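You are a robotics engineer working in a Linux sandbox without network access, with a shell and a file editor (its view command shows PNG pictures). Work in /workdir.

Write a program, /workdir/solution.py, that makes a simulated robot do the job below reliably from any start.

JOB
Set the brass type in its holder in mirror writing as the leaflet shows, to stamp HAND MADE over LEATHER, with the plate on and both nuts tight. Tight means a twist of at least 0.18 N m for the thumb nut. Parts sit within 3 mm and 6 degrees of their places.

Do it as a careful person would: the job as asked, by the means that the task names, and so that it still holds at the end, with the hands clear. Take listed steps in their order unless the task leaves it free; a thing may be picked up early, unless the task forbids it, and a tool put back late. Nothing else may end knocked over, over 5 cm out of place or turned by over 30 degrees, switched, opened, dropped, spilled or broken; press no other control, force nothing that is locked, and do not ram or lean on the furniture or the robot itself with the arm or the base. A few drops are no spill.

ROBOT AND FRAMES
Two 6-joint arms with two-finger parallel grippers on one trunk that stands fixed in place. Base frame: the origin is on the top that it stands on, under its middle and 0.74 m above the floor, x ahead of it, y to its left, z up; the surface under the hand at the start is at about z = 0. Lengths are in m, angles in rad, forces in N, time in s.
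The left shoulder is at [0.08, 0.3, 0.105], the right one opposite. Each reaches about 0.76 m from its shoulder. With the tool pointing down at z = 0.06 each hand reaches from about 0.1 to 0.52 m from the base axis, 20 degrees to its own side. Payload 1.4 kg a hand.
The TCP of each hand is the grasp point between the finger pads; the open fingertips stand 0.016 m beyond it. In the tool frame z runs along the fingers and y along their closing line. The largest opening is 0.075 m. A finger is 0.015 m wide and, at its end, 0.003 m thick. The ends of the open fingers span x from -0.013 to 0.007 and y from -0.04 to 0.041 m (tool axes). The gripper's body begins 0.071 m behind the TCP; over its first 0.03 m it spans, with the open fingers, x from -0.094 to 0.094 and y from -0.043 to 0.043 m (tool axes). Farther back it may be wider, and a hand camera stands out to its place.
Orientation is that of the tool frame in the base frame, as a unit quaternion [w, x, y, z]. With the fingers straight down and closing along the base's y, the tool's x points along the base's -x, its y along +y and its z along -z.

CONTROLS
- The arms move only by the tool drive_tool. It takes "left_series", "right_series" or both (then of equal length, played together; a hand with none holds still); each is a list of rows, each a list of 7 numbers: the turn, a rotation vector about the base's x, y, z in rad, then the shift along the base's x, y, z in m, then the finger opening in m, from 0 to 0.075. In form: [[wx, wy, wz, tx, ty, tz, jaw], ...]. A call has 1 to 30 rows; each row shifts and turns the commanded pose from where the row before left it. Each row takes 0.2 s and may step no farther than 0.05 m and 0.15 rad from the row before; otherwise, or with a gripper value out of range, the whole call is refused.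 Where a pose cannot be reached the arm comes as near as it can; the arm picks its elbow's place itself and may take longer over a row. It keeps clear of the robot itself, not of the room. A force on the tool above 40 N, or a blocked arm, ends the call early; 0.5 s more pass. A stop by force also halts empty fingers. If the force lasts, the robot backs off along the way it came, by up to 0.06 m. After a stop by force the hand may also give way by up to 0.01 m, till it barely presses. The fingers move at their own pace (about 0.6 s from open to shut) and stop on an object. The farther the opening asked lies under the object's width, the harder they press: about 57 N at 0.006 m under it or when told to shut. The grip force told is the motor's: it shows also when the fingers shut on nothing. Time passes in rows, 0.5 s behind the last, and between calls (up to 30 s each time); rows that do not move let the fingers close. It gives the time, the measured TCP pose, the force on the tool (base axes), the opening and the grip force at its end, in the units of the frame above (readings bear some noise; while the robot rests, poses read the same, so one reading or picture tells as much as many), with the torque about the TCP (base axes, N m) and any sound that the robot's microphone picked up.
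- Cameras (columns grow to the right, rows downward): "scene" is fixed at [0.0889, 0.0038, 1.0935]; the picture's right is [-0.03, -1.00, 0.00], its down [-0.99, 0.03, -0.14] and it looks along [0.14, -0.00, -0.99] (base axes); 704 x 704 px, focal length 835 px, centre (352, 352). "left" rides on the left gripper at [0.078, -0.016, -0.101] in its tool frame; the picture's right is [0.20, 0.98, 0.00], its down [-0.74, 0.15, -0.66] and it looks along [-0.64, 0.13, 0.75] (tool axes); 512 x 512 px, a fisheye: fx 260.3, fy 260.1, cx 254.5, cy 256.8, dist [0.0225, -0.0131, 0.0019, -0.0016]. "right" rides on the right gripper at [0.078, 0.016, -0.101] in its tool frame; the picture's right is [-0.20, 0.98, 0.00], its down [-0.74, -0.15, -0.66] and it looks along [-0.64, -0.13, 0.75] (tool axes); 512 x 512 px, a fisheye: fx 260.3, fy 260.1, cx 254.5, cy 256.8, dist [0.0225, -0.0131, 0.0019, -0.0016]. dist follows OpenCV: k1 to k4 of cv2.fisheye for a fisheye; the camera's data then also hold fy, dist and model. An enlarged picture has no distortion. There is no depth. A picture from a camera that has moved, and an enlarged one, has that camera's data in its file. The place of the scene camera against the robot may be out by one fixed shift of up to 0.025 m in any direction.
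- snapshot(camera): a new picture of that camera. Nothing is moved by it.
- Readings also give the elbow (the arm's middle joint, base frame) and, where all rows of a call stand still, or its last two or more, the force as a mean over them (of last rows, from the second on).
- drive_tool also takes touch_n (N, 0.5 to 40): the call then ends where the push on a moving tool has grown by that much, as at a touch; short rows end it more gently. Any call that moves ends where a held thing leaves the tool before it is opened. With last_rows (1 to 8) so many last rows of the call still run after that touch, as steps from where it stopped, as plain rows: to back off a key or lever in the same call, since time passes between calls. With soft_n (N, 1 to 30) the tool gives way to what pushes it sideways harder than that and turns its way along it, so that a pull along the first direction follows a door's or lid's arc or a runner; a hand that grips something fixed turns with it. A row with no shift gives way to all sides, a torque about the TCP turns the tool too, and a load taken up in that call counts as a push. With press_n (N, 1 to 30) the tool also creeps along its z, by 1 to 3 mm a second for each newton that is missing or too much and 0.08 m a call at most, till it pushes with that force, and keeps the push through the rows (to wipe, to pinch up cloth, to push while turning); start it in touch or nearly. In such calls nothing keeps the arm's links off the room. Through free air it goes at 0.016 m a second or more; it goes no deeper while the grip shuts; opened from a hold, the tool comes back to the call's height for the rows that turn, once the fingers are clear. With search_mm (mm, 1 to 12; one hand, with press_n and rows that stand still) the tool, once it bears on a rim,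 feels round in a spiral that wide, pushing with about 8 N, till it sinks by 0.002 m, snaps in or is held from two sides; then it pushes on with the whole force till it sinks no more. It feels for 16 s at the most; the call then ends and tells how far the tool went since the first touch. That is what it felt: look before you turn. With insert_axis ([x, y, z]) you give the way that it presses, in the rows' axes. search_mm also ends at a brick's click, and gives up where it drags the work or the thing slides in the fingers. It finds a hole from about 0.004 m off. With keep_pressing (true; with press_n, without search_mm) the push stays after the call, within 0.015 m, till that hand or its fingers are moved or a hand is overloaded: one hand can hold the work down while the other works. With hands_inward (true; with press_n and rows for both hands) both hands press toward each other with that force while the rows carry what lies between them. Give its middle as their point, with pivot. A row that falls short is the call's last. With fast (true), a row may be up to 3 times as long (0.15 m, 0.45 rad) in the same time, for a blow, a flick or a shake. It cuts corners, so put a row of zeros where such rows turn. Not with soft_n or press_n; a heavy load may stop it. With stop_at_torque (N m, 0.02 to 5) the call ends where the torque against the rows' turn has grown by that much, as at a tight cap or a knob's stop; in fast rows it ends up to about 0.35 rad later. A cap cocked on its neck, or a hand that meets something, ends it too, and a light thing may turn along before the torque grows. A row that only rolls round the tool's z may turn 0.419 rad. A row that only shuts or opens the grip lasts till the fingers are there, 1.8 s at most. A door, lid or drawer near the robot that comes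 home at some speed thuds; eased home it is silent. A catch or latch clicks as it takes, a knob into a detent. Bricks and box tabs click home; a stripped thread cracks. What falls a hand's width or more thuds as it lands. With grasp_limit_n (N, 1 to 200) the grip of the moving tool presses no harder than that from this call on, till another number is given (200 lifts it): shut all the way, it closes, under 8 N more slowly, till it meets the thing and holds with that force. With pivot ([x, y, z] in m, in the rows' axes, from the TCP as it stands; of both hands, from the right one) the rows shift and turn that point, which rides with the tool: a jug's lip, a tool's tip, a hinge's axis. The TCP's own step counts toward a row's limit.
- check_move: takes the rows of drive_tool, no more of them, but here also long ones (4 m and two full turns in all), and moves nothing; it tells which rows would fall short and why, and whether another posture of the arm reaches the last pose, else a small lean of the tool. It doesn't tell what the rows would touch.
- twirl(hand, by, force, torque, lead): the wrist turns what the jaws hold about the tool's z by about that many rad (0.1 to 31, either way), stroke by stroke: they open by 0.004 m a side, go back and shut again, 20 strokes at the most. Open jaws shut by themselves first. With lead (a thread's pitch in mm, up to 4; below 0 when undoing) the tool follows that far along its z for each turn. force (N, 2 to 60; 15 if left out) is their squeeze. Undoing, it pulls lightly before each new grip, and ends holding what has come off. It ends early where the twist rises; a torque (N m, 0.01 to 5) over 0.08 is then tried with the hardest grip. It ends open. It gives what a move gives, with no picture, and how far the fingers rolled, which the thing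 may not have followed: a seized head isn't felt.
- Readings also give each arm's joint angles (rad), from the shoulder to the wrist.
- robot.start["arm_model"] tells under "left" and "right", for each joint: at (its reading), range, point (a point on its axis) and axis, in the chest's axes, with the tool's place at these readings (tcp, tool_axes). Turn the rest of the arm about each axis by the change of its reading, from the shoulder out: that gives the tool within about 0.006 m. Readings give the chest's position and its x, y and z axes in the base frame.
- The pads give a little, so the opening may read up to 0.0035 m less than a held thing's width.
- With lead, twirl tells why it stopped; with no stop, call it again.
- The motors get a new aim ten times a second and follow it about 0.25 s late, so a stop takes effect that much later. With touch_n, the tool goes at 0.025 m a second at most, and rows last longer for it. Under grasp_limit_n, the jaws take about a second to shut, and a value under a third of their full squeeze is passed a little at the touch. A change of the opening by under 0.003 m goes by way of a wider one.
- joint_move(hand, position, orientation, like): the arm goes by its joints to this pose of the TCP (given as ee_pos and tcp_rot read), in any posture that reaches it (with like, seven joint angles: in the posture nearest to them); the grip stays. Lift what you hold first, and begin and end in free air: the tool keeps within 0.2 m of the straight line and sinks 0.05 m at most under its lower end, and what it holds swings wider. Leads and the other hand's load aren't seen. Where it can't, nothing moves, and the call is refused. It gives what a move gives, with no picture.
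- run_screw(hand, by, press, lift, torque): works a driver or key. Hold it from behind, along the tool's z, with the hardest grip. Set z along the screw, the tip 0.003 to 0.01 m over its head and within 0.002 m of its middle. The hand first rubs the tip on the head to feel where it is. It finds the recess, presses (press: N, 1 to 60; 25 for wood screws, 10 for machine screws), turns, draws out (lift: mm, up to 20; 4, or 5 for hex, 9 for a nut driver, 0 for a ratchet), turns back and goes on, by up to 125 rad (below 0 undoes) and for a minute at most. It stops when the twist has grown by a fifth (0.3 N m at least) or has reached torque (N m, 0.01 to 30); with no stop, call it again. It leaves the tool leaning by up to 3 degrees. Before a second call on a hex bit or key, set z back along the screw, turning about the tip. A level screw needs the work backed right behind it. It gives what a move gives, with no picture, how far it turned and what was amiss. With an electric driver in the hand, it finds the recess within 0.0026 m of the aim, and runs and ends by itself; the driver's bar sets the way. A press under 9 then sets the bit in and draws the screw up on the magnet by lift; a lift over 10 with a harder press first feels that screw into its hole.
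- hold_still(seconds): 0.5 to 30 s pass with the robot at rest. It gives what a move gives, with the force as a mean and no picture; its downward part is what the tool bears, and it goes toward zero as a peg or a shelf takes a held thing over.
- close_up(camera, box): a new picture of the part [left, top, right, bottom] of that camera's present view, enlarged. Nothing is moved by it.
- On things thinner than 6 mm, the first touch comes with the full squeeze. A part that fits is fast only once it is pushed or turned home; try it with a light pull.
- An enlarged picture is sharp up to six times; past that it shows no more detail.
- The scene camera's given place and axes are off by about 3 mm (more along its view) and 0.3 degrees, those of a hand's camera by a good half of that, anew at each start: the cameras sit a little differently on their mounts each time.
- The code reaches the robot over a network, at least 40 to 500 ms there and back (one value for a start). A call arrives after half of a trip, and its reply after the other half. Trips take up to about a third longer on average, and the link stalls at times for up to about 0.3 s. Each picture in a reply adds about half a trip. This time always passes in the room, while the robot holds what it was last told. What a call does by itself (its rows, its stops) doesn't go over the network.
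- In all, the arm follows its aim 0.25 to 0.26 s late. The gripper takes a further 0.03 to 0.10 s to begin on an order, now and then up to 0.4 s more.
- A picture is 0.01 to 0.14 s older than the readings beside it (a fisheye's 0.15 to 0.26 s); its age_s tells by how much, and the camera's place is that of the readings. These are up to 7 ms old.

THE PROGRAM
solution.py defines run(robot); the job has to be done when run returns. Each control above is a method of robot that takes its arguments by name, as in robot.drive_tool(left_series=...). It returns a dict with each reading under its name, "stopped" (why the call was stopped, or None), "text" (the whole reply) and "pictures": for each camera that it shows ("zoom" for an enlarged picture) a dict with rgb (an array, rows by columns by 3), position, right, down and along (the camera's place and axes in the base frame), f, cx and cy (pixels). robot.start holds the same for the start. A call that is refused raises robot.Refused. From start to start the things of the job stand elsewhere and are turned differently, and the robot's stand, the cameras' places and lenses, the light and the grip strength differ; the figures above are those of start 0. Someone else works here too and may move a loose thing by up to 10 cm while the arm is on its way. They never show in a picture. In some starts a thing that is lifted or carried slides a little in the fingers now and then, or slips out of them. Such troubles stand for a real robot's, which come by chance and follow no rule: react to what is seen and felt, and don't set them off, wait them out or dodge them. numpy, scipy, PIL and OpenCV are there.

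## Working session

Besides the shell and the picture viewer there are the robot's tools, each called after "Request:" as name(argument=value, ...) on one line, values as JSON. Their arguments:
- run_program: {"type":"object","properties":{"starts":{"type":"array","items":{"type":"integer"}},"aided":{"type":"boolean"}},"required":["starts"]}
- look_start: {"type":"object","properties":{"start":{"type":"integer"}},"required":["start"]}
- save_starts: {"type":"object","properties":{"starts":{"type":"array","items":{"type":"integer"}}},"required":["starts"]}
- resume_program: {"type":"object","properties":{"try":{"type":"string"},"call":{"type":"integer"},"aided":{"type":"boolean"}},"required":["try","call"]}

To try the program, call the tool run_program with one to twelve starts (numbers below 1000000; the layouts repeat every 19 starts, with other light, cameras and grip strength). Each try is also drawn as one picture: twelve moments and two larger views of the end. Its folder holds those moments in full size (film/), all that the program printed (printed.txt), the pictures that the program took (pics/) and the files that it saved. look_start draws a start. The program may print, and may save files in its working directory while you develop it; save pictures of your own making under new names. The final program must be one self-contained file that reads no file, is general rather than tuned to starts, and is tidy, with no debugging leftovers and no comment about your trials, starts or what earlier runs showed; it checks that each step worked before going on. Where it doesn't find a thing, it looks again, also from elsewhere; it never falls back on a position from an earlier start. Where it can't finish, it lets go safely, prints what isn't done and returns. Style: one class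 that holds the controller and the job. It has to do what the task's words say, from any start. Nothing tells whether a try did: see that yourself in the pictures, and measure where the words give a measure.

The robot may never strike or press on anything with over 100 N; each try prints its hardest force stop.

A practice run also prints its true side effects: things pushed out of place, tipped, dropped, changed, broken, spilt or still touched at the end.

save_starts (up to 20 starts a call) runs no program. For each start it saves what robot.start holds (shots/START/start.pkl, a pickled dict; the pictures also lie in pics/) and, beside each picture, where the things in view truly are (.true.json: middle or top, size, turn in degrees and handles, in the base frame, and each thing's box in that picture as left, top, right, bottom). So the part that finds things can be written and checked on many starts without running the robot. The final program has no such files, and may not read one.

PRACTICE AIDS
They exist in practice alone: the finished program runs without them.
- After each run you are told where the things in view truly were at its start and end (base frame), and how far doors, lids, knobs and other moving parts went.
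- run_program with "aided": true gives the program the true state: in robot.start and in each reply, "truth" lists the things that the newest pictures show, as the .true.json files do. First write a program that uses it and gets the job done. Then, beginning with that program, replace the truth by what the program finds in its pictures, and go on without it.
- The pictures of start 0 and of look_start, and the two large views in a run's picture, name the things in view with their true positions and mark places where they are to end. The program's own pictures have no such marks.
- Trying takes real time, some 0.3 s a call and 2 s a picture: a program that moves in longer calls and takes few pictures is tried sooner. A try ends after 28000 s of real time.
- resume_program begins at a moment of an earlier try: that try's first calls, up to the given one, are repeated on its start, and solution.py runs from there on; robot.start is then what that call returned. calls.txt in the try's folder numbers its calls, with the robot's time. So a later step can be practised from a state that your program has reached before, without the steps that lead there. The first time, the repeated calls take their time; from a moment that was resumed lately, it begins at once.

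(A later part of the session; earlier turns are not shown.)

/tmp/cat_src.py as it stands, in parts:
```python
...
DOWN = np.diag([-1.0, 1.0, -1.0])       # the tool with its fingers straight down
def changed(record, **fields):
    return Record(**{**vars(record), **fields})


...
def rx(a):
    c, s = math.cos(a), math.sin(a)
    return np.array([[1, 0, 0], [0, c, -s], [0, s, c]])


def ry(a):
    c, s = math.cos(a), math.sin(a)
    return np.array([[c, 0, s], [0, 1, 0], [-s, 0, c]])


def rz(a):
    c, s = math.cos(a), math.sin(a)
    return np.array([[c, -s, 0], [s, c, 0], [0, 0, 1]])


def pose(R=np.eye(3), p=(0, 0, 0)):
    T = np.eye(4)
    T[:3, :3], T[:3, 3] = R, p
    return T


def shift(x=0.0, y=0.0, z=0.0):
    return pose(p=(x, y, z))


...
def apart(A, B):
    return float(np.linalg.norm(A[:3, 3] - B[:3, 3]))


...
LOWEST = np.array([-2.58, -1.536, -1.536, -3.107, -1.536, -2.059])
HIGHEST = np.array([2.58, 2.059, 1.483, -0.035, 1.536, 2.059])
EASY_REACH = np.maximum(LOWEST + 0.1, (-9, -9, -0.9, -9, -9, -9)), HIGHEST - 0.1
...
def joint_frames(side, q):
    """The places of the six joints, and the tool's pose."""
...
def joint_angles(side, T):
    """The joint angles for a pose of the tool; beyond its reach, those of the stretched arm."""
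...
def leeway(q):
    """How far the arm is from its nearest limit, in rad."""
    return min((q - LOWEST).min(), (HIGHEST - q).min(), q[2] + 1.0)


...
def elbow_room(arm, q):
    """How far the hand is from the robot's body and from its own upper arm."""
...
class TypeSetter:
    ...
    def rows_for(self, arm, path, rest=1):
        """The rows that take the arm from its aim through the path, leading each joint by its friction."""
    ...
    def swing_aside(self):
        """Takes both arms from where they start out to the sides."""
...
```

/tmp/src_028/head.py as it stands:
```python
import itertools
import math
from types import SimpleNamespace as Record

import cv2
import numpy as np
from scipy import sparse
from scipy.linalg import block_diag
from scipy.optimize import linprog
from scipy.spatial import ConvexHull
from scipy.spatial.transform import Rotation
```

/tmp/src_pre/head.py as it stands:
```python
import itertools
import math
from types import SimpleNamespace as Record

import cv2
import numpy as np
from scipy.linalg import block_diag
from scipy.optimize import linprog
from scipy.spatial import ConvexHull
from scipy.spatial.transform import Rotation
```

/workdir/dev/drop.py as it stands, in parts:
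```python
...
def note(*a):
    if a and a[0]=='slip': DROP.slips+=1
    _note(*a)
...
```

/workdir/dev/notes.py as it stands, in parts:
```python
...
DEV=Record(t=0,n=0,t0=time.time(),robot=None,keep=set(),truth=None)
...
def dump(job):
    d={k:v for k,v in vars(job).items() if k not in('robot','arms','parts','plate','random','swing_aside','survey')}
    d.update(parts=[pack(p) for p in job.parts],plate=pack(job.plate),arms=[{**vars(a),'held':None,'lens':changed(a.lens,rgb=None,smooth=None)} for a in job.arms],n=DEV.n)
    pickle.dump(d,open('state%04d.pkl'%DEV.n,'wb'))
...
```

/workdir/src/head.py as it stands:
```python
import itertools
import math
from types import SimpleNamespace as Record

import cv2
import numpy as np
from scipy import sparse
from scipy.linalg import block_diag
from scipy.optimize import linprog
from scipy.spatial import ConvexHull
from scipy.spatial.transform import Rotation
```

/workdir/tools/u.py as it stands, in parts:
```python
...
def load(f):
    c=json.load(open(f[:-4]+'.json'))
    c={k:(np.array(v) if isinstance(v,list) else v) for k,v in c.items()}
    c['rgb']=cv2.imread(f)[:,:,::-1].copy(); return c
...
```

```bash
cd /workdir; cat src/j_job.py; cat dev/full.py dev/drop.py dev/notes.py tools/build.sh
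```

```text
    # ------------------------------------------------------------ handling

    def take(self, plan):
        """Picks the planned part up; gives the arm, or None if a closer look tells against it."""
        part = plan.part
        for slack in (0.0, 0.001, 0.002, 0.002):
            arm = plan.arm
            self.park(but=arm)
            note("take", part.letter or part.kind.name, arm.name, "moves", plan.moves, "cost %.2f" % plan.cost, part.pose[:3, 3].round(3), "tool", tool_note(part.pose @ plan.grip.approach))
            self.hover(arm, part.pose @ plan.grip.approach, plan.grip.opening)
            self.relocate(arm, part)
            if not self.seats(part) or (plan := self.plan([part], slack)) is None:
                return None
            T = part.pose @ plan.grip.approach
            way = twist_of(inv(true_tool(arm, arm.q)) @ shift(z=LOOKOUT) @ T)
            if plan.arm is arm and np.linalg.norm(way[:3]) < 0.02 and np.linalg.norm(way[3:]) < 0.3:
                break
        else:
            raise Trouble(f"no grip on a {part.kind.name} is settled on")
        arm.aim, arm.jaw = arm.q, plan.grip.opening
        self.come_down(arm, T)
        off = self.home_in(arm, T)
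        note("down off", (twist_of(inv(T) @ true_tool(arm, arm.q)) * MMDEG).round(1))
        if np.linalg.norm(off[:3]) > 0.0045:
            raise Trouble(f"the fingers did not get round a {part.kind.name}")
        self.grip(arm, 0.0)
        note("width %.1f of %.1f" % (arm.width * 1000, plan.grip.width * 1000))
        if not -0.005 < arm.width - plan.grip.width < (WIDE_OPEN if plan.grip.blind else 0.0045):
            self.grip(arm, plan.grip.opening)
            raise Trouble(f"the grip missed a {part.kind.name}")
        arm.held = Record(part=part, pose=twist(off * (1, 0, 1, 0, 1, 0)) @ inv(plan.grip.pose), width=plan.grip.width,
                          share=0.0, fix=np.eye(4), taken_at=T, blind=plan.grip.blind)
        self.lift(arm, HOVER)
        if not arm.held.blind:
            self.read_held(arm, self.inspect(arm))
        return arm

    def let_go(self, arm, opening):
        """Opens the fingers by that much and lifts the hand clear."""
        opening, arm.held = min(max(arm.held.width, arm.width) + opening, WIDE_OPEN), None
        self.grip(arm, opening)
        self.lift(arm, LOOKOUT + 0.005)

    def put_down(self, arm, target):
        """Stands the held part on the table and finds it again there."""
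        part, T = arm.held.part, target.pose @ inv(arm.held.pose)
        note("stage", target.stage.rest, target.pose[:3, 3].round(3), "tip %.0f" % np.degrees(angle(target.pose[:3, 2], target.stage.pose[:3, 2])), tool_note(T))
        self.hover(arm, T)
        if arm.held.blind:
            part.letter = None
        else:
            self.inspect(arm)
        T = target.pose @ inv(arm.held.pose)
        self.come_down(arm, T, 0.004)
        if apart(true_tool(arm, arm.q), T) > 0.009:
            raise Trouble("something is in the way where a part was to stand")
        self.move(arm, shift(z=-0.002) @ T, step=0.003)
        note("set down at", (twist_of(inv(T) @ true_tool(arm, arm.q)) * MMDEG).round(1))
        part.pose, part.askew = target.stage.pose, False
        self.let_go(arm, GAP * (1 + arm.held.blind))
        self.relocate(arm, part)

    @staticmethod
    def fix_distance(arm, high):
        """Corrects the held part's distance from the camera, as it seems that much higher than what it stands on."""
        if abs(high) < 0.004:
            tool, eye = true_tool(arm, arm.q), changed(arm.lens, pose=true_camera(arm, arm.q))
            T = tool @ arm.held.fix @ arm.held.pose
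            arm.held.fix = inv(tool) @ pose(T[:3, :3], along_ray(eye, T[:3, 3], T[2, 3] - high)) @ inv(arm.held.pose)

    def corners_for(self, arm, seat):
        """The corners of a pocket for which the hand has room to lean, the freest first."""
        room = self.obstacles(arm)

        def freedom(corner):
            q = readings_for(arm, self.holder @ eased(seat, corner, 0, 0, 0.007, *EASING[:, 3:].max(0)) @ inv(arm.held.pose))
            return min(self.clearance(arm, q, arm.width, room), 0.04 * leeway(q))

        corners = sorted(itertools.product((1, -1), repeat=2), key=freedom, reverse=True)
        note("corners", [(c, round(freedom(c) * 1000, 1)) for c in corners])
        return [corner for corner in corners if freedom(corner) > -0.001] or corners[:1]

    def over_seat(self, arm, seat):
        """Where the arm's readings have the held part, from its seat."""
        return (inv(self.holder @ seat) @ true_tool(arm, arm.q) @ arm.held.pose)[:3, 3]

    def dip(self, arm, seat, corner, vigour):
        """Dips one corner of the held piece into its pocket, slides it up to the walls there and rights it."""
        to_tool, arm.aim = inv(arm.held.pose), arm.q
        self.come_down(arm, self.holder @ seat @ to_tool, EASING[0, 2])
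        lag = self.over_seat(arm, seat)[2] - EASING[0, 2]
        note("over", (self.over_seat(arm, seat) * 1000).round(1), corner)
        if lag > 0.006:
            self.doubted.append((self.holder @ seat)[:3, 3])
            raise Trouble("something lies on a pocket")
        steps, arm.aim = EASING.copy(), (arm.aim + arm.q) / 2
        steps[:, :2] += 0.15 * vigour * np.maximum(steps[:, :2], 0)
        steps[:, 2] -= (max(0.0, lag / 2) + 0.0007 * vigour) * (steps[:, 2] < POCKET_DEPTH)
        self.follow(arm, [readings_for(arm, self.holder @ eased(seat, corner, *step) @ to_tool) for step in steps])

    def ease_in(self, arm, seat):
        """Brings the held piece down into its pocket."""
        corners = self.corners_for(arm, seat)
        self.hover(arm, self.holder @ seat @ inv(arm.held.pose))
        for attempt in range(7):
            self.sight(arm, seat)
            self.dip(arm, seat, corners[attempt % len(corners)], min(attempt, 4))
            off = self.over_seat(arm, seat)
            note("eased", (off * 1000).round(1))
            if PIECE_KIND.inside[0] < off[2] < PIECE_KIND.inside[1] and abs(off[:2]).max() < 0.0045:
                return
            shot("blocked", self.look(arm, (T := true_tool(arm, arm.q) @ arm.held.pose)[:3, 3] + box_corners(*[(-0.025, 0.025)] * 3)), [(shape_of(arm.held.part), T), (self.dressed_holder(), self.holder)])
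            self.lift(arm, LOOKOUT - EASING[-1, 2], 0.008)
        raise Trouble("a piece does not go into its pocket")

    def lower_on(self, arm, seat):
        """Lowers the held plate or nut over the studs, steering by the hand's camera."""
        kind = arm.held.part.kind
        feet = kind.corners[kind.corners[:, 2] < kind.corners[:, 2].min() + 1e-4]

        def seated():
            return self.holder @ seat @ inv(arm.held.fix @ arm.held.pose)

        self.hover(arm, seated())
        self.sight(arm, seat)
        arm.aim, pushes = arm.q, 0
        for attempt in range(14):
            aside = np.r_[np.zeros((2, 2)), ring(0.0012, 6)[[0, 3, 1, 4, 2, 5]]][pushes % 8]
            self.come_down(arm, self.holder @ shift(*aside) @ inv(self.holder) @ seated(), kind.entry + 0.003)
            over = self.sight(arm, seat)
            miss = abs(apply(seat @ over, feet) - apply(seat, feet) - (*aside, 0))[:, :2].max()
            note("over", (twist_of(over) * MMDEG).round(2), "miss %.2f" % (miss * 1000))
            arm.aim = (arm.aim + arm.q) / 2
            if miss > 0.001 + 0.0001 * attempt:
                continue
            self.move(arm, shift(*self.holder[:3, 2] * (kind.release - over[2, 3])) @ true_tool(arm, arm.aim), step=0.003)
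            over, pushes = self.sight(arm, seat), pushes + 1
            note("pushed", (twist_of(over) * MMDEG).round(2))
            if kind.inside[0] < over[2, 3] < kind.inside[1] and abs(over[:2, 3]).max() < 0.002:
                return
            if kind is NUT_KIND and over[2, 3] > kind.inside[1]:
                self.fix_distance(arm, over[2, 3] - kind.entry)
        raise Trouble(f"a {kind.name} does not go on")

    def set_piece(self, arm, target):
        part = arm.held.part
        self.ease_in(arm, target.seat)
        self.forget(part)
        self.filled.add(target.place)
        self.let_go(arm, 0.008)
        self.check_pockets(arm, [target.place])

    def proofread(self):
        """Looks over all the type in the holder, a third at a time."""
        for x in (-0.057, 0, 0.057):
            middle = apply(self.holder, (x, 0, 0.01))
            arm, options = self.nearest_viewpoints(middle)
            if not options:
                continue
            self.park(but=arm)
            self.travel(arm, options[len(options) // 3], WIDE_OPEN)
            self.check_pockets(arm, [pocket for pocket in POCKETS if abs(pocket[0] - x) < 0.02])

    def set_plate(self, arm, target):
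        self.lower_on(arm, target.seat)
        self.plate.pose, self.plate.on_bars = self.holder @ target.seat, False
        self.let_go(arm, 0.012)
        self.check_plate(arm)

    def set_nut(self, arm, target):
        part = arm.held.part
        self.lower_on(arm, target.seat)
        self.forget(part)
        self.nuts_on[target.place] = False
        self.let_go(arm, GAP)

    def spin(self, arm, path):
        """Turns the nut through one stroke with a light grip and goes back; tells whether it ran free."""
        self.grip(arm, 0.0, force=12)
        if arm.width < 2 * NUT_RADIUS - 0.005:
            raise Trouble("the grip missed the nut on its stud")
        free = self.follow(arm, path[1:], stop_at_torque=0.12)
        k = np.argmin(np.linalg.norm(path - arm.q, axis=1))
        note("stroke", free, k, len(path), "%.1f" % (arm.width * 1000), (twist_of(inv(true_tool(arm, path[k])) @ true_tool(arm, arm.q)) * MMDEG).round(1), arm.torque)
        self.grip(arm, NUT_OPENING)
        self.follow(arm, path[k::-1])
        return free

    def firm_up(self, arm, path):
        """Turns the nut on in small steps with the full grip; tells whether the wrist has felt it tight."""
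        self.grip(arm, 0.0)
        twists, tight = [], False
        for q in np.linspace(path[:-1], path[1:], 4, endpoint=False, axis=1).reshape(-1, 6)[1:32]:
            if not self.follow(arm, [q]):
                break
            twists.append(arm.torque @ self.holder[:3, 2])
            if tight := len(twists) > 1 and np.mean(twists[-2:]) > FIRM or sum(t > ENOUGH for t in twists) > 5:
                break
        note("firm", tight, np.round(twists, 2))
        self.follow(arm, [arm.q])
        self.grip(arm, NUT_OPENING)
        return tight

    def run_down(self, arm, path, binds):
        """Gives the nut two turns, after backing it off if it binds; tells whether it became snug on the way."""
        if binds:
            self.follow(arm, path[1:])
            self.spin(arm, path[::-1])
            self.follow(arm, path[-2::-1])
        return not all(self.spin(arm, path) for _ in range(math.ceil(4 * np.pi / STROKE_STEP / (len(path) - 1))))

    def try_thread(self, arm, stud):
        """Pulls at the nut with a faint grip; if it comes off, its thread has not taken and it is put on anew."""
        T = true_tool(arm, arm.aim)
        self.grip(arm, 0.0, force=3)
        self.lift(arm, LOOKOUT, 0.004)
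        self.grip(arm, 0.0)
        note("pulled %.1f" % (arm.width * 1000))
        if arm.width < 2 * NUT_RADIUS - 0.005:
            return self.grip(arm, NUT_OPENING)
        del self.nuts_on[stud]
        arm.held = Record(part=part_for(NUT_KIND, Record(pose=T @ inv(NUT_GRIP), letter=None)), pose=inv(NUT_GRIP),
                          width=2 * NUT_RADIUS, share=0.0, fix=np.eye(4), taken_at=T, blind=False)
        self.inspect(arm)
        self.set_nut(arm, Record(place=stud, seat=inv(self.holder) @ T @ inv(NUT_GRIP)))

    def tighten(self, stud):
        """Runs the nut down its stud till it is snug on the plate, and then makes it tight."""
        arm, stroke = self.stroke_round(stud)
        self.park(but=arm)
        self.hover(arm, self.holder @ stroke[0], NUT_OPENING)
        snug, tight, lowest, stalled = False, False, np.inf, 0
        for _ in range(16):
            height = self.nut_height(arm, stud)
            down, (lowest, stalled) = height < 0.0025, (height, 0) if height < lowest - 0.001 else (lowest, stalled + 1)
            if tight and down:
                self.nuts_on[stud] = True
                return
            path, arm.aim = np.array([readings_for(arm, self.holder @ T) for T in stroke]), arm.q
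            self.come_down(arm, self.holder @ stroke[0])
            self.home_in(arm, self.holder @ stroke[0])
            if stalled > 4:
                return self.try_thread(arm, stud)
            if down and (snug or stalled == 3):
                snug, tight = False, self.firm_up(arm, path)
            else:
                snug, tight = self.run_down(arm, path, snug), False
            self.lift(arm, LOOKOUT)
        raise Trouble("a nut does not become tight")

    # ------------------------------------------------------------ the job

    def wanted(self):
        """The parts that may be handled next: the type first, then the plate, then the nuts."""
        if len(self.filled) < len(POCKETS):
            pieces = [part for part in self.parts if part.kind is PIECE_KIND and self.seats(part)]
            read = [part for part in pieces if part.letter]
            return read + [part for part in pieces if not part.letter and (part.askew or len(read) < len(POCKETS) - len(self.filled))]
        if not self.plate_on:
            return [self.plate] if self.plate else []
        return [part for part in self.parts if part.kind is NUT_KIND]

    def undone(self):
        """What is still to do, in words."""
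        empty = [letter for pocket, letter in POCKETS.items() if pocket not in self.filled]
        loose = len(STUDS) - sum(self.nuts_on.values())
        return [f"set the type {' '.join(empty)}"] * bool(empty) + ["put the plate on"] * (not self.plate_on) \
            + [f"tighten {loose} of the nuts"] * bool(loose)

    def step(self):
        """Tightens a nut, or moves one part: into its seat, or to where it can be gripped for that."""
        if loose := [stud for stud, tight in self.nuts_on.items() if not tight]:
            return self.tighten(loose[0])
        parts = self.wanted()
        if any(part.kind is PLATE_KIND and part.on_bars for part in parts):
            self.proofread()
        if (plan := self.plan(parts)) is None:
            return self.look_closer(parts)
        if (arm := self.take(plan)) is None:
            return
        part = arm.held.part
        unread = part.kind is PIECE_KIND and part.letter is None
        if (target := self.open_place_for(arm) if arm.held.blind else self.target_for(arm, 1 + unread)) is None:
            raise Trouble(f"there is no place for a {part.kind.name} as it is held")
        if target.seat is None:
            self.put_down(arm, target)
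        else:
            note("seat", target.place, tool_note(self.holder @ target.seat @ inv(arm.held.pose)))
            {"piece": self.set_piece, "plate": self.set_plate, "nut": self.set_nut}[part.kind.name](arm, target)

    def recover(self):
        """Brings the hands up after a step has failed, and puts what they hold back where it was taken."""
        for arm in self.arms:
            arm.aim = arm.q
            if not arm.parked and true_tool(arm, arm.q)[2, 3] < 0.085:
                if not arm.held and arm.jaw == 0 and arm.width > 0.004:
                    self.grip(arm, arm.width + GAP)
                self.move(arm, shift(z=0.035) @ true_tool(arm, arm.q))
            if arm.held:
                self.hover(arm, arm.held.taken_at)
                self.come_down(arm, arm.held.taken_at, 0.002)
                self.let_go(arm, GAP)

    def attempt(self, *actions):
        """Does the actions in turn; tells whether all have worked."""
        try:
            for action in actions:
                action()
        except (Trouble, self.robot.Refused) as trouble:
            note("TROUBLE", trouble)
            self.last_trouble = str(trouble)
            self.shunned += [(arm.name, arm.q) for arm in self.arms if not arm.parked]
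            return False
        return True

    def run(self):
        self.attempt(self.swing_aside)
        in_order, furthest, idle = False, 0, 0
        while self.undone() and idle < PATIENCE:
            in_order = self.attempt(self.step) if in_order else self.attempt(self.recover, self.survey)
            progress = len(self.filled) + self.plate_on + sum(1 + tight for tight in self.nuts_on.values())
            furthest, idle = max(furthest, progress), 0 if progress > furthest else idle + 1
            self.unrest = 0.08 * max(0, idle - 2)
        if not self.attempt(self.recover, self.park):
            self.attempt(self.recover, self.park)
        print(f"Not done: {'; '.join(self.undone())} ({self.last_trouble})." if self.undone()
              else "The type is set, the plate is on and both nuts are tight.")


def run(robot):
    TypeSetter(robot).run()
DEV.keep={'held','rel','nut','plate','sweep','blocked'}
PATIENCE=12
_att=TypeSetter.attempt
def attempt(s,*a):
    if time.time()-DEV.t0>4800: raise RuntimeError('wall clock')
    return _att(s,*a)
TypeSetter.attempt=attempt
# practice of the recovery: lets a piece fall over the holder, in runs in which none has slipped by itself
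DROP=Record(rng=np.random.default_rng(os.getpid()),slips=0,done=0)
DROP.at=sorted(DROP.rng.choice(np.arange(7,17),2,replace=False))
_note=note
def note(*a):
    if a and a[0]=='slip': DROP.slips+=1
    _note(*a)
_ease=TypeSetter.ease_in
def ease_in(s,arm,seat):
    if DROP.slips<=DROP.done<2 and len(s.filled)>=DROP.at[DROP.done]:
        DROP.done+=1
        s.hover(arm,shift(*DROP.rng.normal(0,.008,2),DROP.rng.uniform(0,.015))@s.holder@seat@inv(arm.held.pose))
        note('DROP',DROP.done)
        s.robot.drive_tool(**{arm.name+'_series':[[0]*6+[0.03]]*3})
        s.grip(arm,0.0)
    _ease(s,arm,seat)
TypeSetter.ease_in=ease_in


# ---- dev only
cv2.setNumThreads(1)
import time, os, pickle, traceback
MMDEG=np.array([1e3]*3+[180/np.pi]*3)
DEV=Record(t=0,n=0,t0=time.time(),robot=None,keep=set(),truth=None)
np.set_printoptions(suppress=True,linewidth=200)
def note(*a):
    with open('log.txt','a') as f: print('%d %.0f/%.0f/%.0f'%(DEV.n,DEV.t,time.time()-DEV.t0,time.process_time()),*a,file=f)
def tool_note(T): return 'pitch %.0f side %.0f head %.0f'%(np.degrees(math.atan2(-T[2,0],-T[2,2])),np.degrees(math.asin(T[2,1])),np.degrees(math.atan2(T[1,0],T[0,0])))
def shot(name,view,items):
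    im=cv2.resize(np.ascontiguousarray(view.rgb[:,:,::-1]),None,fx=1.5,fy=1.5,interpolation=cv2.INTER_CUBIC)
    for (shape,T),col in zip(items,itertools.cycle([(0,0,255),(0,255,0)])):
        P=seen_edges(view,shape,T)[0]
        for p in (pixels(view,apply(T,P))+.5)*1.5-.5 if len(P) else (): cv2.circle(im,tuple(np.round(p*8).astype(int)),9,col,-1,cv2.LINE_AA,3)
    cv2.imwrite('s%04d_%s.jpg'%(DEV.n,name),im,[1,85])
    if name in DEV.keep or name.endswith('bad'): pickle.dump(({k:v for k,v in vars(view).items() if k!='smooth'},[T for _,T in items]),open('v%04d_%s.pkl'%(DEV.n,name),'wb'))
class Spy:
    def __init__(s,r): s.r=r; s.start=r.start; s.Refused=r.Refused
    def __getattr__(s,k):
        def f(**kw):
            r=getattr(s.r,k)(**kw); DEV.n+=1; DEV.t=r.get('time_s',DEV.t); DEV.last=r
            with open('raw.pkl','ab') as fh: pickle.dump((DEV.n,k,kw,{a:b for a,b in r.items() if a not in('pictures','truth')}),fh)
            return r
        return f
def run(robot):
    if 'BLOB' in globals():
        job=TypeSetter.__new__(TypeSetter); job.robot=Spy(robot); job.arms=[Record(held=None),Record(held=None)]; job.random=np.random.default_rng(0); job.doubted=[]; job.shunned=[]; job.last_trouble=None; restore(job,BLOB)
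    else: job=TypeSetter(Spy(robot))
    try: main(job)
    except Exception: note(traceback.format_exc()); print('CRASH',traceback.format_exc()[-600:])
def main(job):
    if 'BLOB' in globals(): job.swing_aside=lambda:None; job.survey=lambda:job.__dict__.pop('survey')
    job.run()
def said(r): return ' | '.join(l for l in r['text'].split('\n') if not l.startswith(('left_','right_','time_s','chest')))[:500]
KINDS={k.name:k for k in (PIECE_KIND,NUT_KIND,PLATE_KIND)}
def pack(p): return p and {**{k:v for k,v in vars(p).items() if k!='view'},'kind':p.kind.name}
def unpack(d): return d and Record(**{'askew':False,'seen_close':False,**d,'kind':KINDS[d['kind']]})
def dump(job):
    d={k:v for k,v in vars(job).items() if k not in('robot','arms','parts','plate','random','swing_aside','survey')}
    d.update(parts=[pack(p) for p in job.parts],plate=pack(job.plate),arms=[{**vars(a),'held':None,'lens':changed(a.lens,rgb=None,smooth=None)} for a in job.arms],n=DEV.n)
    pickle.dump(d,open('state%04d.pkl'%DEV.n,'wb'))
def restore(job,blob):
    import base64
    d=pickle.loads(base64.b64decode(blob)); DEV.n=d.pop('n')
    for a,x in zip(job.arms,d.pop('arms')): vars(a).update(x)
    vars(job).update(d); job.parts=[unpack(p) for p in d['parts']]; job.plate=unpack(d['plate'])
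_step=TypeSetter.step
def step(self): dump(self); _step(self)
TypeSetter.step=step
#!/bin/sh
# build.sh [dev files...]: dev build;  build.sh final: the clean program
cd /workdir
if [ "$1" = final ]; then cat src/head.py src/[a-z]_*.py | grep -vE '^\s*(note|shot)\(' > solution.py
else cat src/head.py src/[a-z]_*.py dev/notes.py "$@" > solution.py; fi
python3 -c "import ast;ast.parse(open('/workdir/solution.py').read())" && wc -l solution.py
```

```bash
cd /workdir; for s in 42 46 48 49 50 55; do tail -n 1 runs/028_start$s/log.txt | cut -c1-80; done; python3 - <<'E'
import pickle,glob,collections
for s in (52,49,44,47,54,56,48,50):
    f=open(f'runs/028_start{s}/raw.pkl','rb'); c=0
    while True:
        try: n,k,kw,r=pickle.load(f)
        except EOFError: break
        t=r.get('text','')
        if 'short' in t or "can't" in t:
            c+=1
            if c<4: print(s,n,' | '.join(l for l in t.split('\n') if not l.startswith(('left_','right_','time_s','chest')))[:420])
    print(s,'count',c)
E
cat > dev/probe.py <<'E'
def main(job):
    job.swing_aside()
    arm=job.arms[1]
    rng=np.random.default_rng(0)
    for k in range(14):
        T=pose(rz(rng.uniform(-3,3))@ry(rng.uniform(-.4,.7))@DOWN,(0.06+rng.uniform(0.04,0.16),-0.3+rng.uniform(-.1,.1),0.03))
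        q=joint_angles(arm.side,T)
        if leeway(q)<0.05: continue
        top=joint_angles(arm.side,shift(z=.08)@T)
        path=list(np.linspace(arm.q,top,20)[1:])+list(np.linspace(top,q,9)[1:])
        a=changed(arm,aim=arm.q)
        rows=job.rows_for(a,path,0)
        t=time.time(); t0=DEV.t
        try:
            r=job.robot.check_move(right_series=rows)
            note(k,'%.2f'%(time.time()-t),DEV.t-t0,round(elbow_room(arm,q),3),[kk for kk in r],r['text'])
        except job.robot.Refused as e: note('refused',e)
E
sh tools/build.sh dev/probe.py
```

```text
699 1610/3464/274 travel left 30 least 0.051 0
714 1804/3707/280 travel right 33 least 0.055 0
713 1691/3815/504 travel left 33 least 0.053 0
860 2150/4265/438 travel left 31 least 0.021 0
720 1639/3633/408 travel right 33 least 0.052 0
680 1805/3641/306 travel left 30 least 0.023 0
52 239 right hand out of reach, approached as far as the arm can: row 5 (row 5: the arm would meet the robot's body; short by 0.004 m and 0.0 rad) | right joints allow a turn about the tool's z of: [1.571, 0.0]
52 240 right hand out of reach, approached as far as the arm can: row 3 (row 3: the arm would meet the robot's body; short by 0.003 m and 0.0 rad) | right joints allow a turn about the tool's z of: [1.571, 0.0]
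52 241 right hand out of reach, approached as far as the arm can: row 1 (row 1: the arm would meet the robot's body; short by 0.004 m and 0.0 rad) | right joints allow a turn about the tool's z of: [1.571, 0.0]
52 count 16
49 676 left hand out of reach, approached as far as the arm can: row 1 (row 1: the arm would meet the robot's body; short by 0.009 m and 0.035 rad) | left joints allow a turn about the tool's z of: [1.047, -0.175]
49 677 left hand out of reach, approached as far as the arm can: row 1 (row 1: the arm would meet the robot's body; short by 0.003 m and 0.0 rad) | left joints allow a turn about the tool's z of: [1.047, -0.175]
49 678 left hand out of reach, approached as far as the arm can: row 2 (row 2: the arm would meet the robot's body; short by 0.003 m and 0.0 rad) | left joints allow a turn about the tool's z of: [1.047, -0.175]
49 count 13
44 304 right hand out of reach, approached as far as the arm can: row 6 (row 6: the arm would meet the robot's body; short by 0.01 m and 0.0 rad) | right joints allow a turn about the tool's z of: [0.873, 0.0]
44 count 1
47 count 0
54 count 0
56 190 right hand out of reach, approached as far as the arm can: row 1 (row 1: the arm can't take that pose from this posture; short by 0.0 m and 0.052 rad) | right joints allow a turn about the tool's z of: [2.443, -1.92]
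56 count 1
48 count 0
50 count 0
2442 solution.py
```

Request:
run_program(starts=[0], aided=true)

```text
start 0: the program ran to its end; ended at 8 s after 12 calls; force stops 0; side effects: none; picture: runs/030_start0/film.png
truly, at the start (base frame, m): type holder middle [0.305, -0.095, 0.027], turned -90.0 degrees; letter h type middle [0.206, -0.302, 0.009], turned -84.0 degrees; letter a type middle [0.423, -0.41, 0.025], turned 125.0 degrees; letter n type middle [0.219, -0.185, 0.013], turned -98.0 degrees; letter d type middle [0.189, 0.197, 0.013], turned 55.0 degrees; letter m type middle [0.208, -0.219, 0.013], turned -113.0 degrees; letter a type middle [0.375, 0.244, 0.025], turned 95.0 degrees; letter d type middle [0.293, 0.236, 0.025], turned 101.0 degrees; letter e type middle [0.372, 0.019, 0.025], turned -70.0 degrees; diamond type middle [0.502, 0.209, 0.013], turned 98.0 degrees; letter l type middle [0.518, -0.022, 0.008], turned -137.0 degrees; letter e type middle [0.2, -0.34, 0.013], turned -3.0 degrees; letter a type middle [0.183, 0.001, 0.013], turned -1.0 degrees; letter t type middle [0.369, -0.03, 0.025], turned -155.0 degrees; letter e type middle [0.373, -0.071, 0.025], turned -125.0 degrees; letter r type middle [0.498, 0.142, 0.013], turned -67.0 degrees
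truly, at the end (base frame, m): type holder middle [0.305, -0.095, 0.027], turned -90.0 degrees; letter h type middle [0.206, -0.302, 0.009], turned -84.0 degrees; letter a type middle [0.423, -0.41, 0.025], turned 125.0 degrees; letter n type middle [0.219, -0.185, 0.013], turned -98.0 degrees; letter d type middle [0.189, 0.197, 0.013], turned 55.0 degrees; letter m type middle [0.208, -0.219, 0.013], turned -113.0 degrees; letter a type middle [0.375, 0.244, 0.025], turned 95.0 degrees; letter d type middle [0.293, 0.236, 0.025], turned 101.0 degrees; letter e type middle [0.372, 0.019, 0.025], turned -70.0 degrees; diamond type middle [0.502, 0.209, 0.013], turned 98.0 degrees; letter l type middle [0.518, -0.022, 0.008], turned -137.0 degrees; letter e type middle [0.2, -0.34, 0.013], turned -3.0 degrees; letter a type middle [0.183, 0.001, 0.013], turned -1.0 degrees; letter t type middle [0.369, -0.03, 0.025], turned -155.0 degrees; letter h type middle [0.513, -0.407, 0.008], turned -61.0 degrees; letter e type middle [0.373, -0.071, 0.025], turned -125.0 degrees
```

```bash
cd /workdir; cut -c1-900 runs/030_start0/log.txt | head -40; python3 - <<'E'
import json,glob,numpy as np
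for f in sorted(glob.glob('shots/*/pics/*scene.json'))+sorted(glob.glob('runs/028_*/pics/000*scene.json')):
    d=json.load(open(f)); p=np.array(d['position']); v=p-(0.33,0,0)
    print(f.split('/')[1],p.round(2),'el %.0f az %.0f'%(np.degrees(np.arctan2(v[2],np.hypot(*v[:2]))),np.degrees(np.arctan2(v[1],v[0]))), round(d['f']))
E
ls runs/028_start47/pics | head
```

```text
2 5/5/1 0 0.47 0.0 -0.002 ['stopped', 'text', 'right hand would fall short', 'truth', 'pictures'] right hand would fall short: row 19, 20, 21, 22, 23, 24, 25, 26, 27 (row 19: the arm would meet the robot's body; short by 0.008 m and 0.087 rad; no clear posture reaches the last pose from here)
3 5/6/1 1 1.09 0.0 0.029 ['stopped', 'text', 'right hand would fall short', 'truth', 'pictures'] right hand would fall short: row 26, 27 (row 26: the arm would meet the robot's body; short by 0.004 m and 0.0 rad; no clear posture reaches the last pose from here; it does with the tool turned by [-0.227, 0.087, -0.105] rad about the base axes)
4 5/6/1 2 0.29 0.0 0.059 ['stopped', 'text', 'right hand would fall short', 'truth', 'pictures'] right hand would fall short: row 18, 19 (row 18: joint 4 at its end (1 is at the shoulder); short by 0.006 m and 0.052 rad; another posture of the arm reaches the last pose)
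5 5/6/1 4 0.48 0.0 -0.045 ['stopped', 'text', 'right hand would fall short', 'truth', 'pictures'] right hand would fall short: row 16, 17, 18, 19, 20, 21, 22, 23, 24, 25, 26, 27 (row 16: joint 4 at its end (1 is at the shoulder); short by 0.006 m and 0.105 rad; no clear posture reaches the last pose from here)
6 5/7/1 6 0.27 0.0 0.03 ['stopped', 'text', 'every row is in reach', 'truth', 'pictures'] every row is in reach
7 5/7/1 7 0.40 0.0 0.033 ['stopped', 'text', 'every row is in reach', 'truth', 'pictures'] every row is in reach
8 5/8/1 8 0.57 0.0 0.007 ['stopped', 'text', 'right hand would fall short', 'truth', 'pictures'] right hand would fall short: row 19, 20, 21, 22, 23, 24, 25, 26, 27 (row 19: the arm would meet the robot's body; short by 0.008 m and 0.017 rad; no clear posture reaches the last pose from here; it does with the tool turned by [0.279, 0.401, 0.209] rad about the base axes)
9 5/8/1 9 0.46 0.0 0.036 ['stopped', 'text', 'right hand would fall short', 'truth', 'pictures'] right hand would fall short: row 17, 18, 19 (row 17: joint 4 at its end (1 is at the shoulder); short by 0.014 m and 0.07 rad; another posture of the arm reaches the last pose)
10 5/9/1 10 0.45 0.0 -0.01 ['stopped', 'text', 'right hand would fall short', 'truth', 'pictures'] right hand would fall short: row 25, 26, 27 (row 25: the arm would meet the robot's body; short by 0.007 m and 0.0 rad; no clear posture reaches the last pose from here; it does with the tool turned by [0.087, 0.244, 0.017] rad about the base axes)
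11 5/9/1 11 0.48 0.0 -0.013 ['stopped', 'text', 'right hand would fall short', 'truth', 'pictures'] right hand would fall short: row 17, 18, 19 (row 17: the arm would meet the robot's body; short by 0.007 m and 0.017 rad; no clear posture reaches the last pose from here)
12 5/10/1 12 0.40 0.0 0.022 ['stopped', 'text', 'right hand would fall short', 'truth', 'pictures'] right hand would fall short: row 20, 21, 22, 23, 24, 25, 26, 27 (row 20: the arm would meet the robot's body; short by 0.012 m and 0.0 rad; no clear posture reaches the last pose from here; it does with the tool turned by [0.035, 0.489, 0.192] rad about the base axes)
0 [0.09 0.   1.09] el 78 az 179 835
1 [0.07 0.04 1.04] el 76 az 171 880
10 [0.   0.36 0.9 ] el 61 az 132 745
100 [-0.21  0.42  0.73] el 47 az 142 846
101 [-0.07 -0.05  1.  ] el 68 az -173 799
102 [-0.02 -0.74  1.08] el 53 az -115 967
103 [ 0.12 -0.03  1.05] el 78 az -172 786
104 [0.14 0.07 0.98] el 78 az 158 733
105 [0.01 0.6  0.68] el 45 az 118 809
106 [-0.27  0.06  1.32] el 65 az 174 967
107 [ 0.01 -0.93  0.42] el 23 az -109 677
108 [0.06 0.08 1.04] el 75 az 164 788
109 [ 0.03 -0.05  1.03] el 74 az -171 713
11 [-0.05 -0.09  1.04] el 70 az -167 728
110 [-0.2  -0.2   1.33] el 67 az -160 947
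111 [-0.23 -0.39  0.7 ] el 46 az -145 967
112 [-0.03  0.11  1.  ] el 69 az 163 771
113 [-0.    0.35  0.94] el 63 az 134 746
114 [-0.09 -0.29  1.39] el 70 az -145 967
115 [ 0.1  -0.58  0.74] el 50 az -111 796
116 [ 0.09 -0.01  1.05] el 77 az -178 750
117 [-0.06 -0.08  1.07] el 69 az -168 730
118 [0.06 0.74 0.37] el 25 az 110 804
119 [0.06 0.11 1.01] el 74 az 157 817
12 [-0.25 -0.94  1.52] el 54 az -122 967
13 [-0.29 -0.63  1.09] el 51 az -134 967
14 [-0.06  0.1   0.99] el 68 az 165 822
15 [-0.11 -0.06  1.37] el 72 az -172 943
16 [-0.01  0.1   1.36] el 75 az 164 967
17 [0.04 0.01 1.04] el 74 az 179 768
18 [-0.03  0.38  0.91] el 60 az 133 749
2 [-0.04  0.03  1.02] el 70 az 175 789
3 [-0.23  0.47  0.75] el 46 az 140 967
4 [0.04 0.16 0.99] el 72 az 152 832
5 [0.1  0.11 1.02] el 76 az 153 804
6 [-0.02 -0.04  1.01] el 71 az -173 804
7 [-0.17 -0.18  1.3 ] el 68 az -161 956
8 [-0.02  0.05  1.01] el 71 az 172 712
9 [0.05 0.05 0.96] el 73 az 171 792
028_start42 [ 0.13 -0.1   1.04] el 78 az -154 713
028_start44 [-0.07 -0.    1.  ] el 68 az -180 803
028_start46 [0.02 0.   1.03] el 73 az 180 797
028_start47 [-0.17  0.59  0.4 ] el 27 az 130 777
028_start48 [-0.06  0.35  0.88] el 59 az 138 751
028_start49 [-0.08  0.01  1.38] el 73 az 178 952
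028_start50 [-0.28  0.41  0.71] el 44 az 146 967
028_start52 [-0.    0.14  0.99] el 70 az 157 765
028_start54 [-0.08  0.1   1.35] el 72 az 166 967
028_start55 [0.04 0.01 1.04] el 74 az 179 770
028_start56 [0.   0.35 0.94] el 63 az 134 746
000_left.json
000_left.png
000_right.json
000_right.png
000_scene.json
000_scene.png
002_scene.json
002_scene.png
003_zoom.json
003_zoom.png
```

```bash
cd /workdir; cat > dev/probe.py <<'E'
import re
def main(job):
    job.swing_aside()
    rng=np.random.default_rng(os.getpid()); out=[]
    def sample(arm,pole):
        while True:
            c=np.array([0.0,0.0]) if pole else np.array([0.06,0.3*arm.side])
            a=rng.uniform(-1.7,1.7); r=rng.uniform(0.04,0.2)
            T=pose(rz(rng.uniform(-np.pi,np.pi))@ry(rng.uniform(-.55,.9))@rx(rng.normal(0,.12))@DOWN,(*(c+r*np.array([np.cos(a),np.sin(a)])),rng.choice([rng.uniform(.015,.08),rng.uniform(.015,.16)])))
            q=joint_angles(arm.side,T)
            if leeway(q)>0.06 and apart(joint_frames(arm.side,q)[1],T)<1e-4 and -0.02<elbow_room(arm,q)<0.045: return q
    while time.time()-DEV.t0<200:
        arm=job.arms[rng.integers(2)]; pole=rng.random()<.25
        q=sample(arm,pole)
        out_q=q.copy(); T=joint_frames(arm.side,q)[1]
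        far=np.clip(joint_angles(arm.side,shift(.1*np.cos(q[0]),.1*np.sin(q[0]),.03)@T) if not pole else joint_angles(arm.side,shift(.08,.06*arm.side,.03)@T),*EASY_REACH)
        deep=np.clip(q+0.3*(q-far),LOWEST+.05,HIGHEST-.05)
        path=list(np.linspace(arm.q,far,11)[1:])+list(np.linspace(far,deep,21)[1:])
        a=changed(arm,aim=arm.q,jaw=float(rng.choice([.016,.027,.04,.075])))
        rows=job.rows_for(a,path,0)
        try:
            r=job.robot.r.check_move(**{arm.name+'_series':rows})
            out.append((arm.side,a.jaw,np.array(path),r['text']))
        except job.robot.Refused as e: note('refused',e)
    pickle.dump(out,open('probe.pkl','wb')); note(len(out))
E
sh tools/build.sh dev/probe.py
```

```text
2450 solution.py
```

Request:
run_program(starts=[0,1,2], aided=true)

```text
start 0: the program ran to its end; ended at 130 s after 426 calls; force stops 0; side effects: none; picture: runs/031_start0/film.png
truly, at the start (base frame, m): type holder middle [0.305, -0.095, 0.027], turned -90.0 degrees; letter h type middle [0.206, -0.302, 0.009], turned -84.0 degrees; letter a type middle [0.423, -0.41, 0.025], turned 125.0 degrees; letter n type middle [0.219, -0.185, 0.013], turned -98.0 degrees; letter d type middle [0.189, 0.197, 0.013], turned 55.0 degrees; letter m type middle [0.208, -0.219, 0.013], turned -113.0 degrees; letter a type middle [0.375, 0.244, 0.025], turned 95.0 degrees; letter d type middle [0.293, 0.236, 0.025], turned 101.0 degrees; letter e type middle [0.372, 0.019, 0.025], turned -70.0 degrees; diamond type middle [0.502, 0.209, 0.013], turned 98.0 degrees; letter l type middle [0.518, -0.022, 0.008], turned -137.0 degrees; letter e type middle [0.2, -0.34, 0.013], turned -3.0 degrees; letter a type middle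 [0.183, 0.001, 0.013], turned -1.0 degrees; letter t type middle [0.369, -0.03, 0.025], turned -155.0 degrees; letter e type middle [0.373, -0.071, 0.025], turned -125.0 degrees; letter r type middle [0.498, 0.142, 0.013], turned -67.0 degrees
truly, at the end (base frame, m): type holder middle [0.305, -0.095, 0.027], turned -90.0 degrees; letter h type middle [0.206, -0.302, 0.009], turned -84.0 degrees; letter a type middle [0.423, -0.41, 0.025], turned 125.0 degrees; letter n type middle [0.219, -0.185, 0.013], turned -98.0 degrees; letter d type middle [0.189, 0.197, 0.013], turned 55.0 degrees; letter m type middle [0.208, -0.219, 0.013], turned -113.0 degrees; letter a type middle [0.375, 0.244, 0.025], turned 95.0 degrees; letter d type middle [0.293, 0.236, 0.025], turned 101.0 degrees; letter e type middle [0.372, 0.019, 0.025], turned -70.0 degrees; diamond type middle [0.502, 0.209, 0.013], turned 98.0 degrees; letter l type middle [0.518, -0.022, 0.008], turned -137.0 degrees; letter e type middle [0.2, -0.34, 0.013], turned -3.0 degrees; letter a type middle [0.183, 0.001, 0.013], turned -1.0 degrees; letter t type middle [0.369, -0.03, 0.025], turned -155.0 degrees; letter h type middle [0.513, -0.407, 0.008], turned -61.0 degrees; letter e type middle [0.373, -0.071, 0.025], turned -125.0 degrees

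start 1: the program ran to its end; ended at 128 s after 420 calls; force stops 0; side effects: none; picture: runs/031_start1/film.png
truly, at the start (base frame, m): type holder middle [0.255, 0.055, 0.027], turned -90.0 degrees; letter h type middle [0.356, -0.11, 0.025], turned 149.0 degrees; letter a type middle [0.355, -0.277, 0.025], turned 28.0 degrees; letter n type middle [0.47, 0.367, 0.008], turned 13.0 degrees; letter d type middle [0.262, 0.229, 0.025], turned 63.0 degrees; letter m type middle [0.313, 0.441, 0.013], turned 59.0 degrees; letter a type middle [0.39, 0.308, 0.025], turned -96.0 degrees; letter d type middle [0.378, 0.439, 0.009], turned 38.0 degrees; letter e type middle [0.152, 0.095, 0.009], turned 75.0 degrees; diamond type middle [0.456, 0.184, 0.013], turned -78.0 degrees; letter l type middle [0.447, -0.098, 0.013], turned -153.0 degrees; letter e type middle [0.16, 0.007, 0.008], turned -162.0 degrees; letter a type middle [0.221, -0.189, 0.025], turned -168.0 degrees; letter t type middle [0.212, -0.222, 0.025], turned -99.0 degrees; letter h type middle [0.159, -0.051, 0.008], turned 145.0 degrees; letter e type middle [0.463, -0.24, 0.013], turned -153.0 degrees
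truly, at the end (base frame, m): type holder middle [0.255, 0.055, 0.027], turned -90.0 degrees; letter h type middle [0.356, -0.11, 0.025], turned 149.0 degrees; letter a type middle [0.355, -0.277, 0.025], turned 28.0 degrees; letter n type middle [0.47, 0.367, 0.008], turned 13.0 degrees; letter d type middle [0.262, 0.229, 0.025], turned 63.0 degrees; letter m type middle [0.313, 0.441, 0.013], turned 59.0 degrees; letter a type middle [0.39, 0.308, 0.025], turned -96.0 degrees; letter d type middle [0.378, 0.439, 0.009], turned 38.0 degrees; letter e type middle [0.152, 0.095, 0.009], turned 75.0 degrees; diamond type middle [0.456, 0.184, 0.013], turned -78.0 degrees; letter l type middle [0.447, -0.098, 0.013], turned -153.0 degrees; letter e type middle [0.16, 0.007, 0.008], turned -162.0 degrees; letter a type middle [0.221, -0.189, 0.025], turned -168.0 degrees; letter t type middle [0.212, -0.222, 0.025], turned -99.0 degrees; letter h type middle [0.159, -0.051, 0.008], turned 145.0 degrees; letter e type middle [0.463, -0.24, 0.013], turned -153.0 degrees

start 2: the program ran to its end; ended at 68 s after 550 calls; force stops 0; side effects: none; picture: runs/031_start2/film.png
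truly, at the start (base frame, m): type holder middle [0.305, 0.005, 0.027], turned -90.0 degrees; letter h type middle [0.262, -0.278, 0.025], turned 162.0 degrees; letter a type middle [0.242, -0.068, 0.025], turned -29.0 degrees; letter n type middle [0.51, 0.067, 0.009], turned 114.0 degrees; letter d type middle [0.446, 0.263, 0.025], turned -12.0 degrees; letter m type middle [0.42, 0.374, 0.013], turned -166.0 degrees; letter a type middle [0.223, 0.221, 0.009], turned -158.0 degrees; letter d type middle [0.523, 0.304, 0.008], turned -165.0 degrees; letter e type middle [0.185, 0.15, 0.013], turned -175.0 degrees; diamond type middle [0.214, 0.331, 0.013], turned -107.0 degrees; letter l type middle [0.447, -0.196, 0.025], turned 131.0 degrees; letter e type middle [0.215, -0.195, 0.013], turned -19.0 degrees; letter a type middle [0.204, -0.238, 0.013], turned -177.0 degrees; letter t type middle [0.506, -0.228, 0.013], turned -109.0 degrees; letter h type middle [0.345, -0.369, 0.013], turned 36.0 degrees; letter e type middle [0.187, -0.125, 0.013], turned 77.0 degrees
truly, at the end (base frame, m): type holder middle [0.305, 0.005, 0.027], turned -90.0 degrees; letter h type middle [0.262, -0.278, 0.025], turned 162.0 degrees; letter a type middle [0.242, -0.068, 0.025], turned -29.0 degrees; letter n type middle [0.51, 0.067, 0.009], turned 114.0 degrees; letter d type middle [0.446, 0.263, 0.025], turned -12.0 degrees; letter m type middle [0.42, 0.374, 0.013], turned -166.0 degrees; letter a type middle [0.223, 0.221, 0.009], turned -158.0 degrees; letter d type middle [0.523, 0.304, 0.008], turned -165.0 degrees; letter e type middle [0.185, 0.15, 0.013], turned -175.0 degrees; diamond type middle [0.214, 0.331, 0.013], turned -107.0 degrees; letter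 l type middle [0.447, -0.196, 0.025], turned 131.0 degrees; letter e type middle [0.215, -0.195, 0.013], turned -19.0 degrees; letter a type middle [0.204, -0.238, 0.013], turned -177.0 degrees; letter t type middle [0.506, -0.228, 0.013], turned -109.0 degrees; letter h type middle [0.345, -0.369, 0.013], turned 36.0 degrees; letter e type middle [0.187, -0.125, 0.013], turned 77.0 degrees
```

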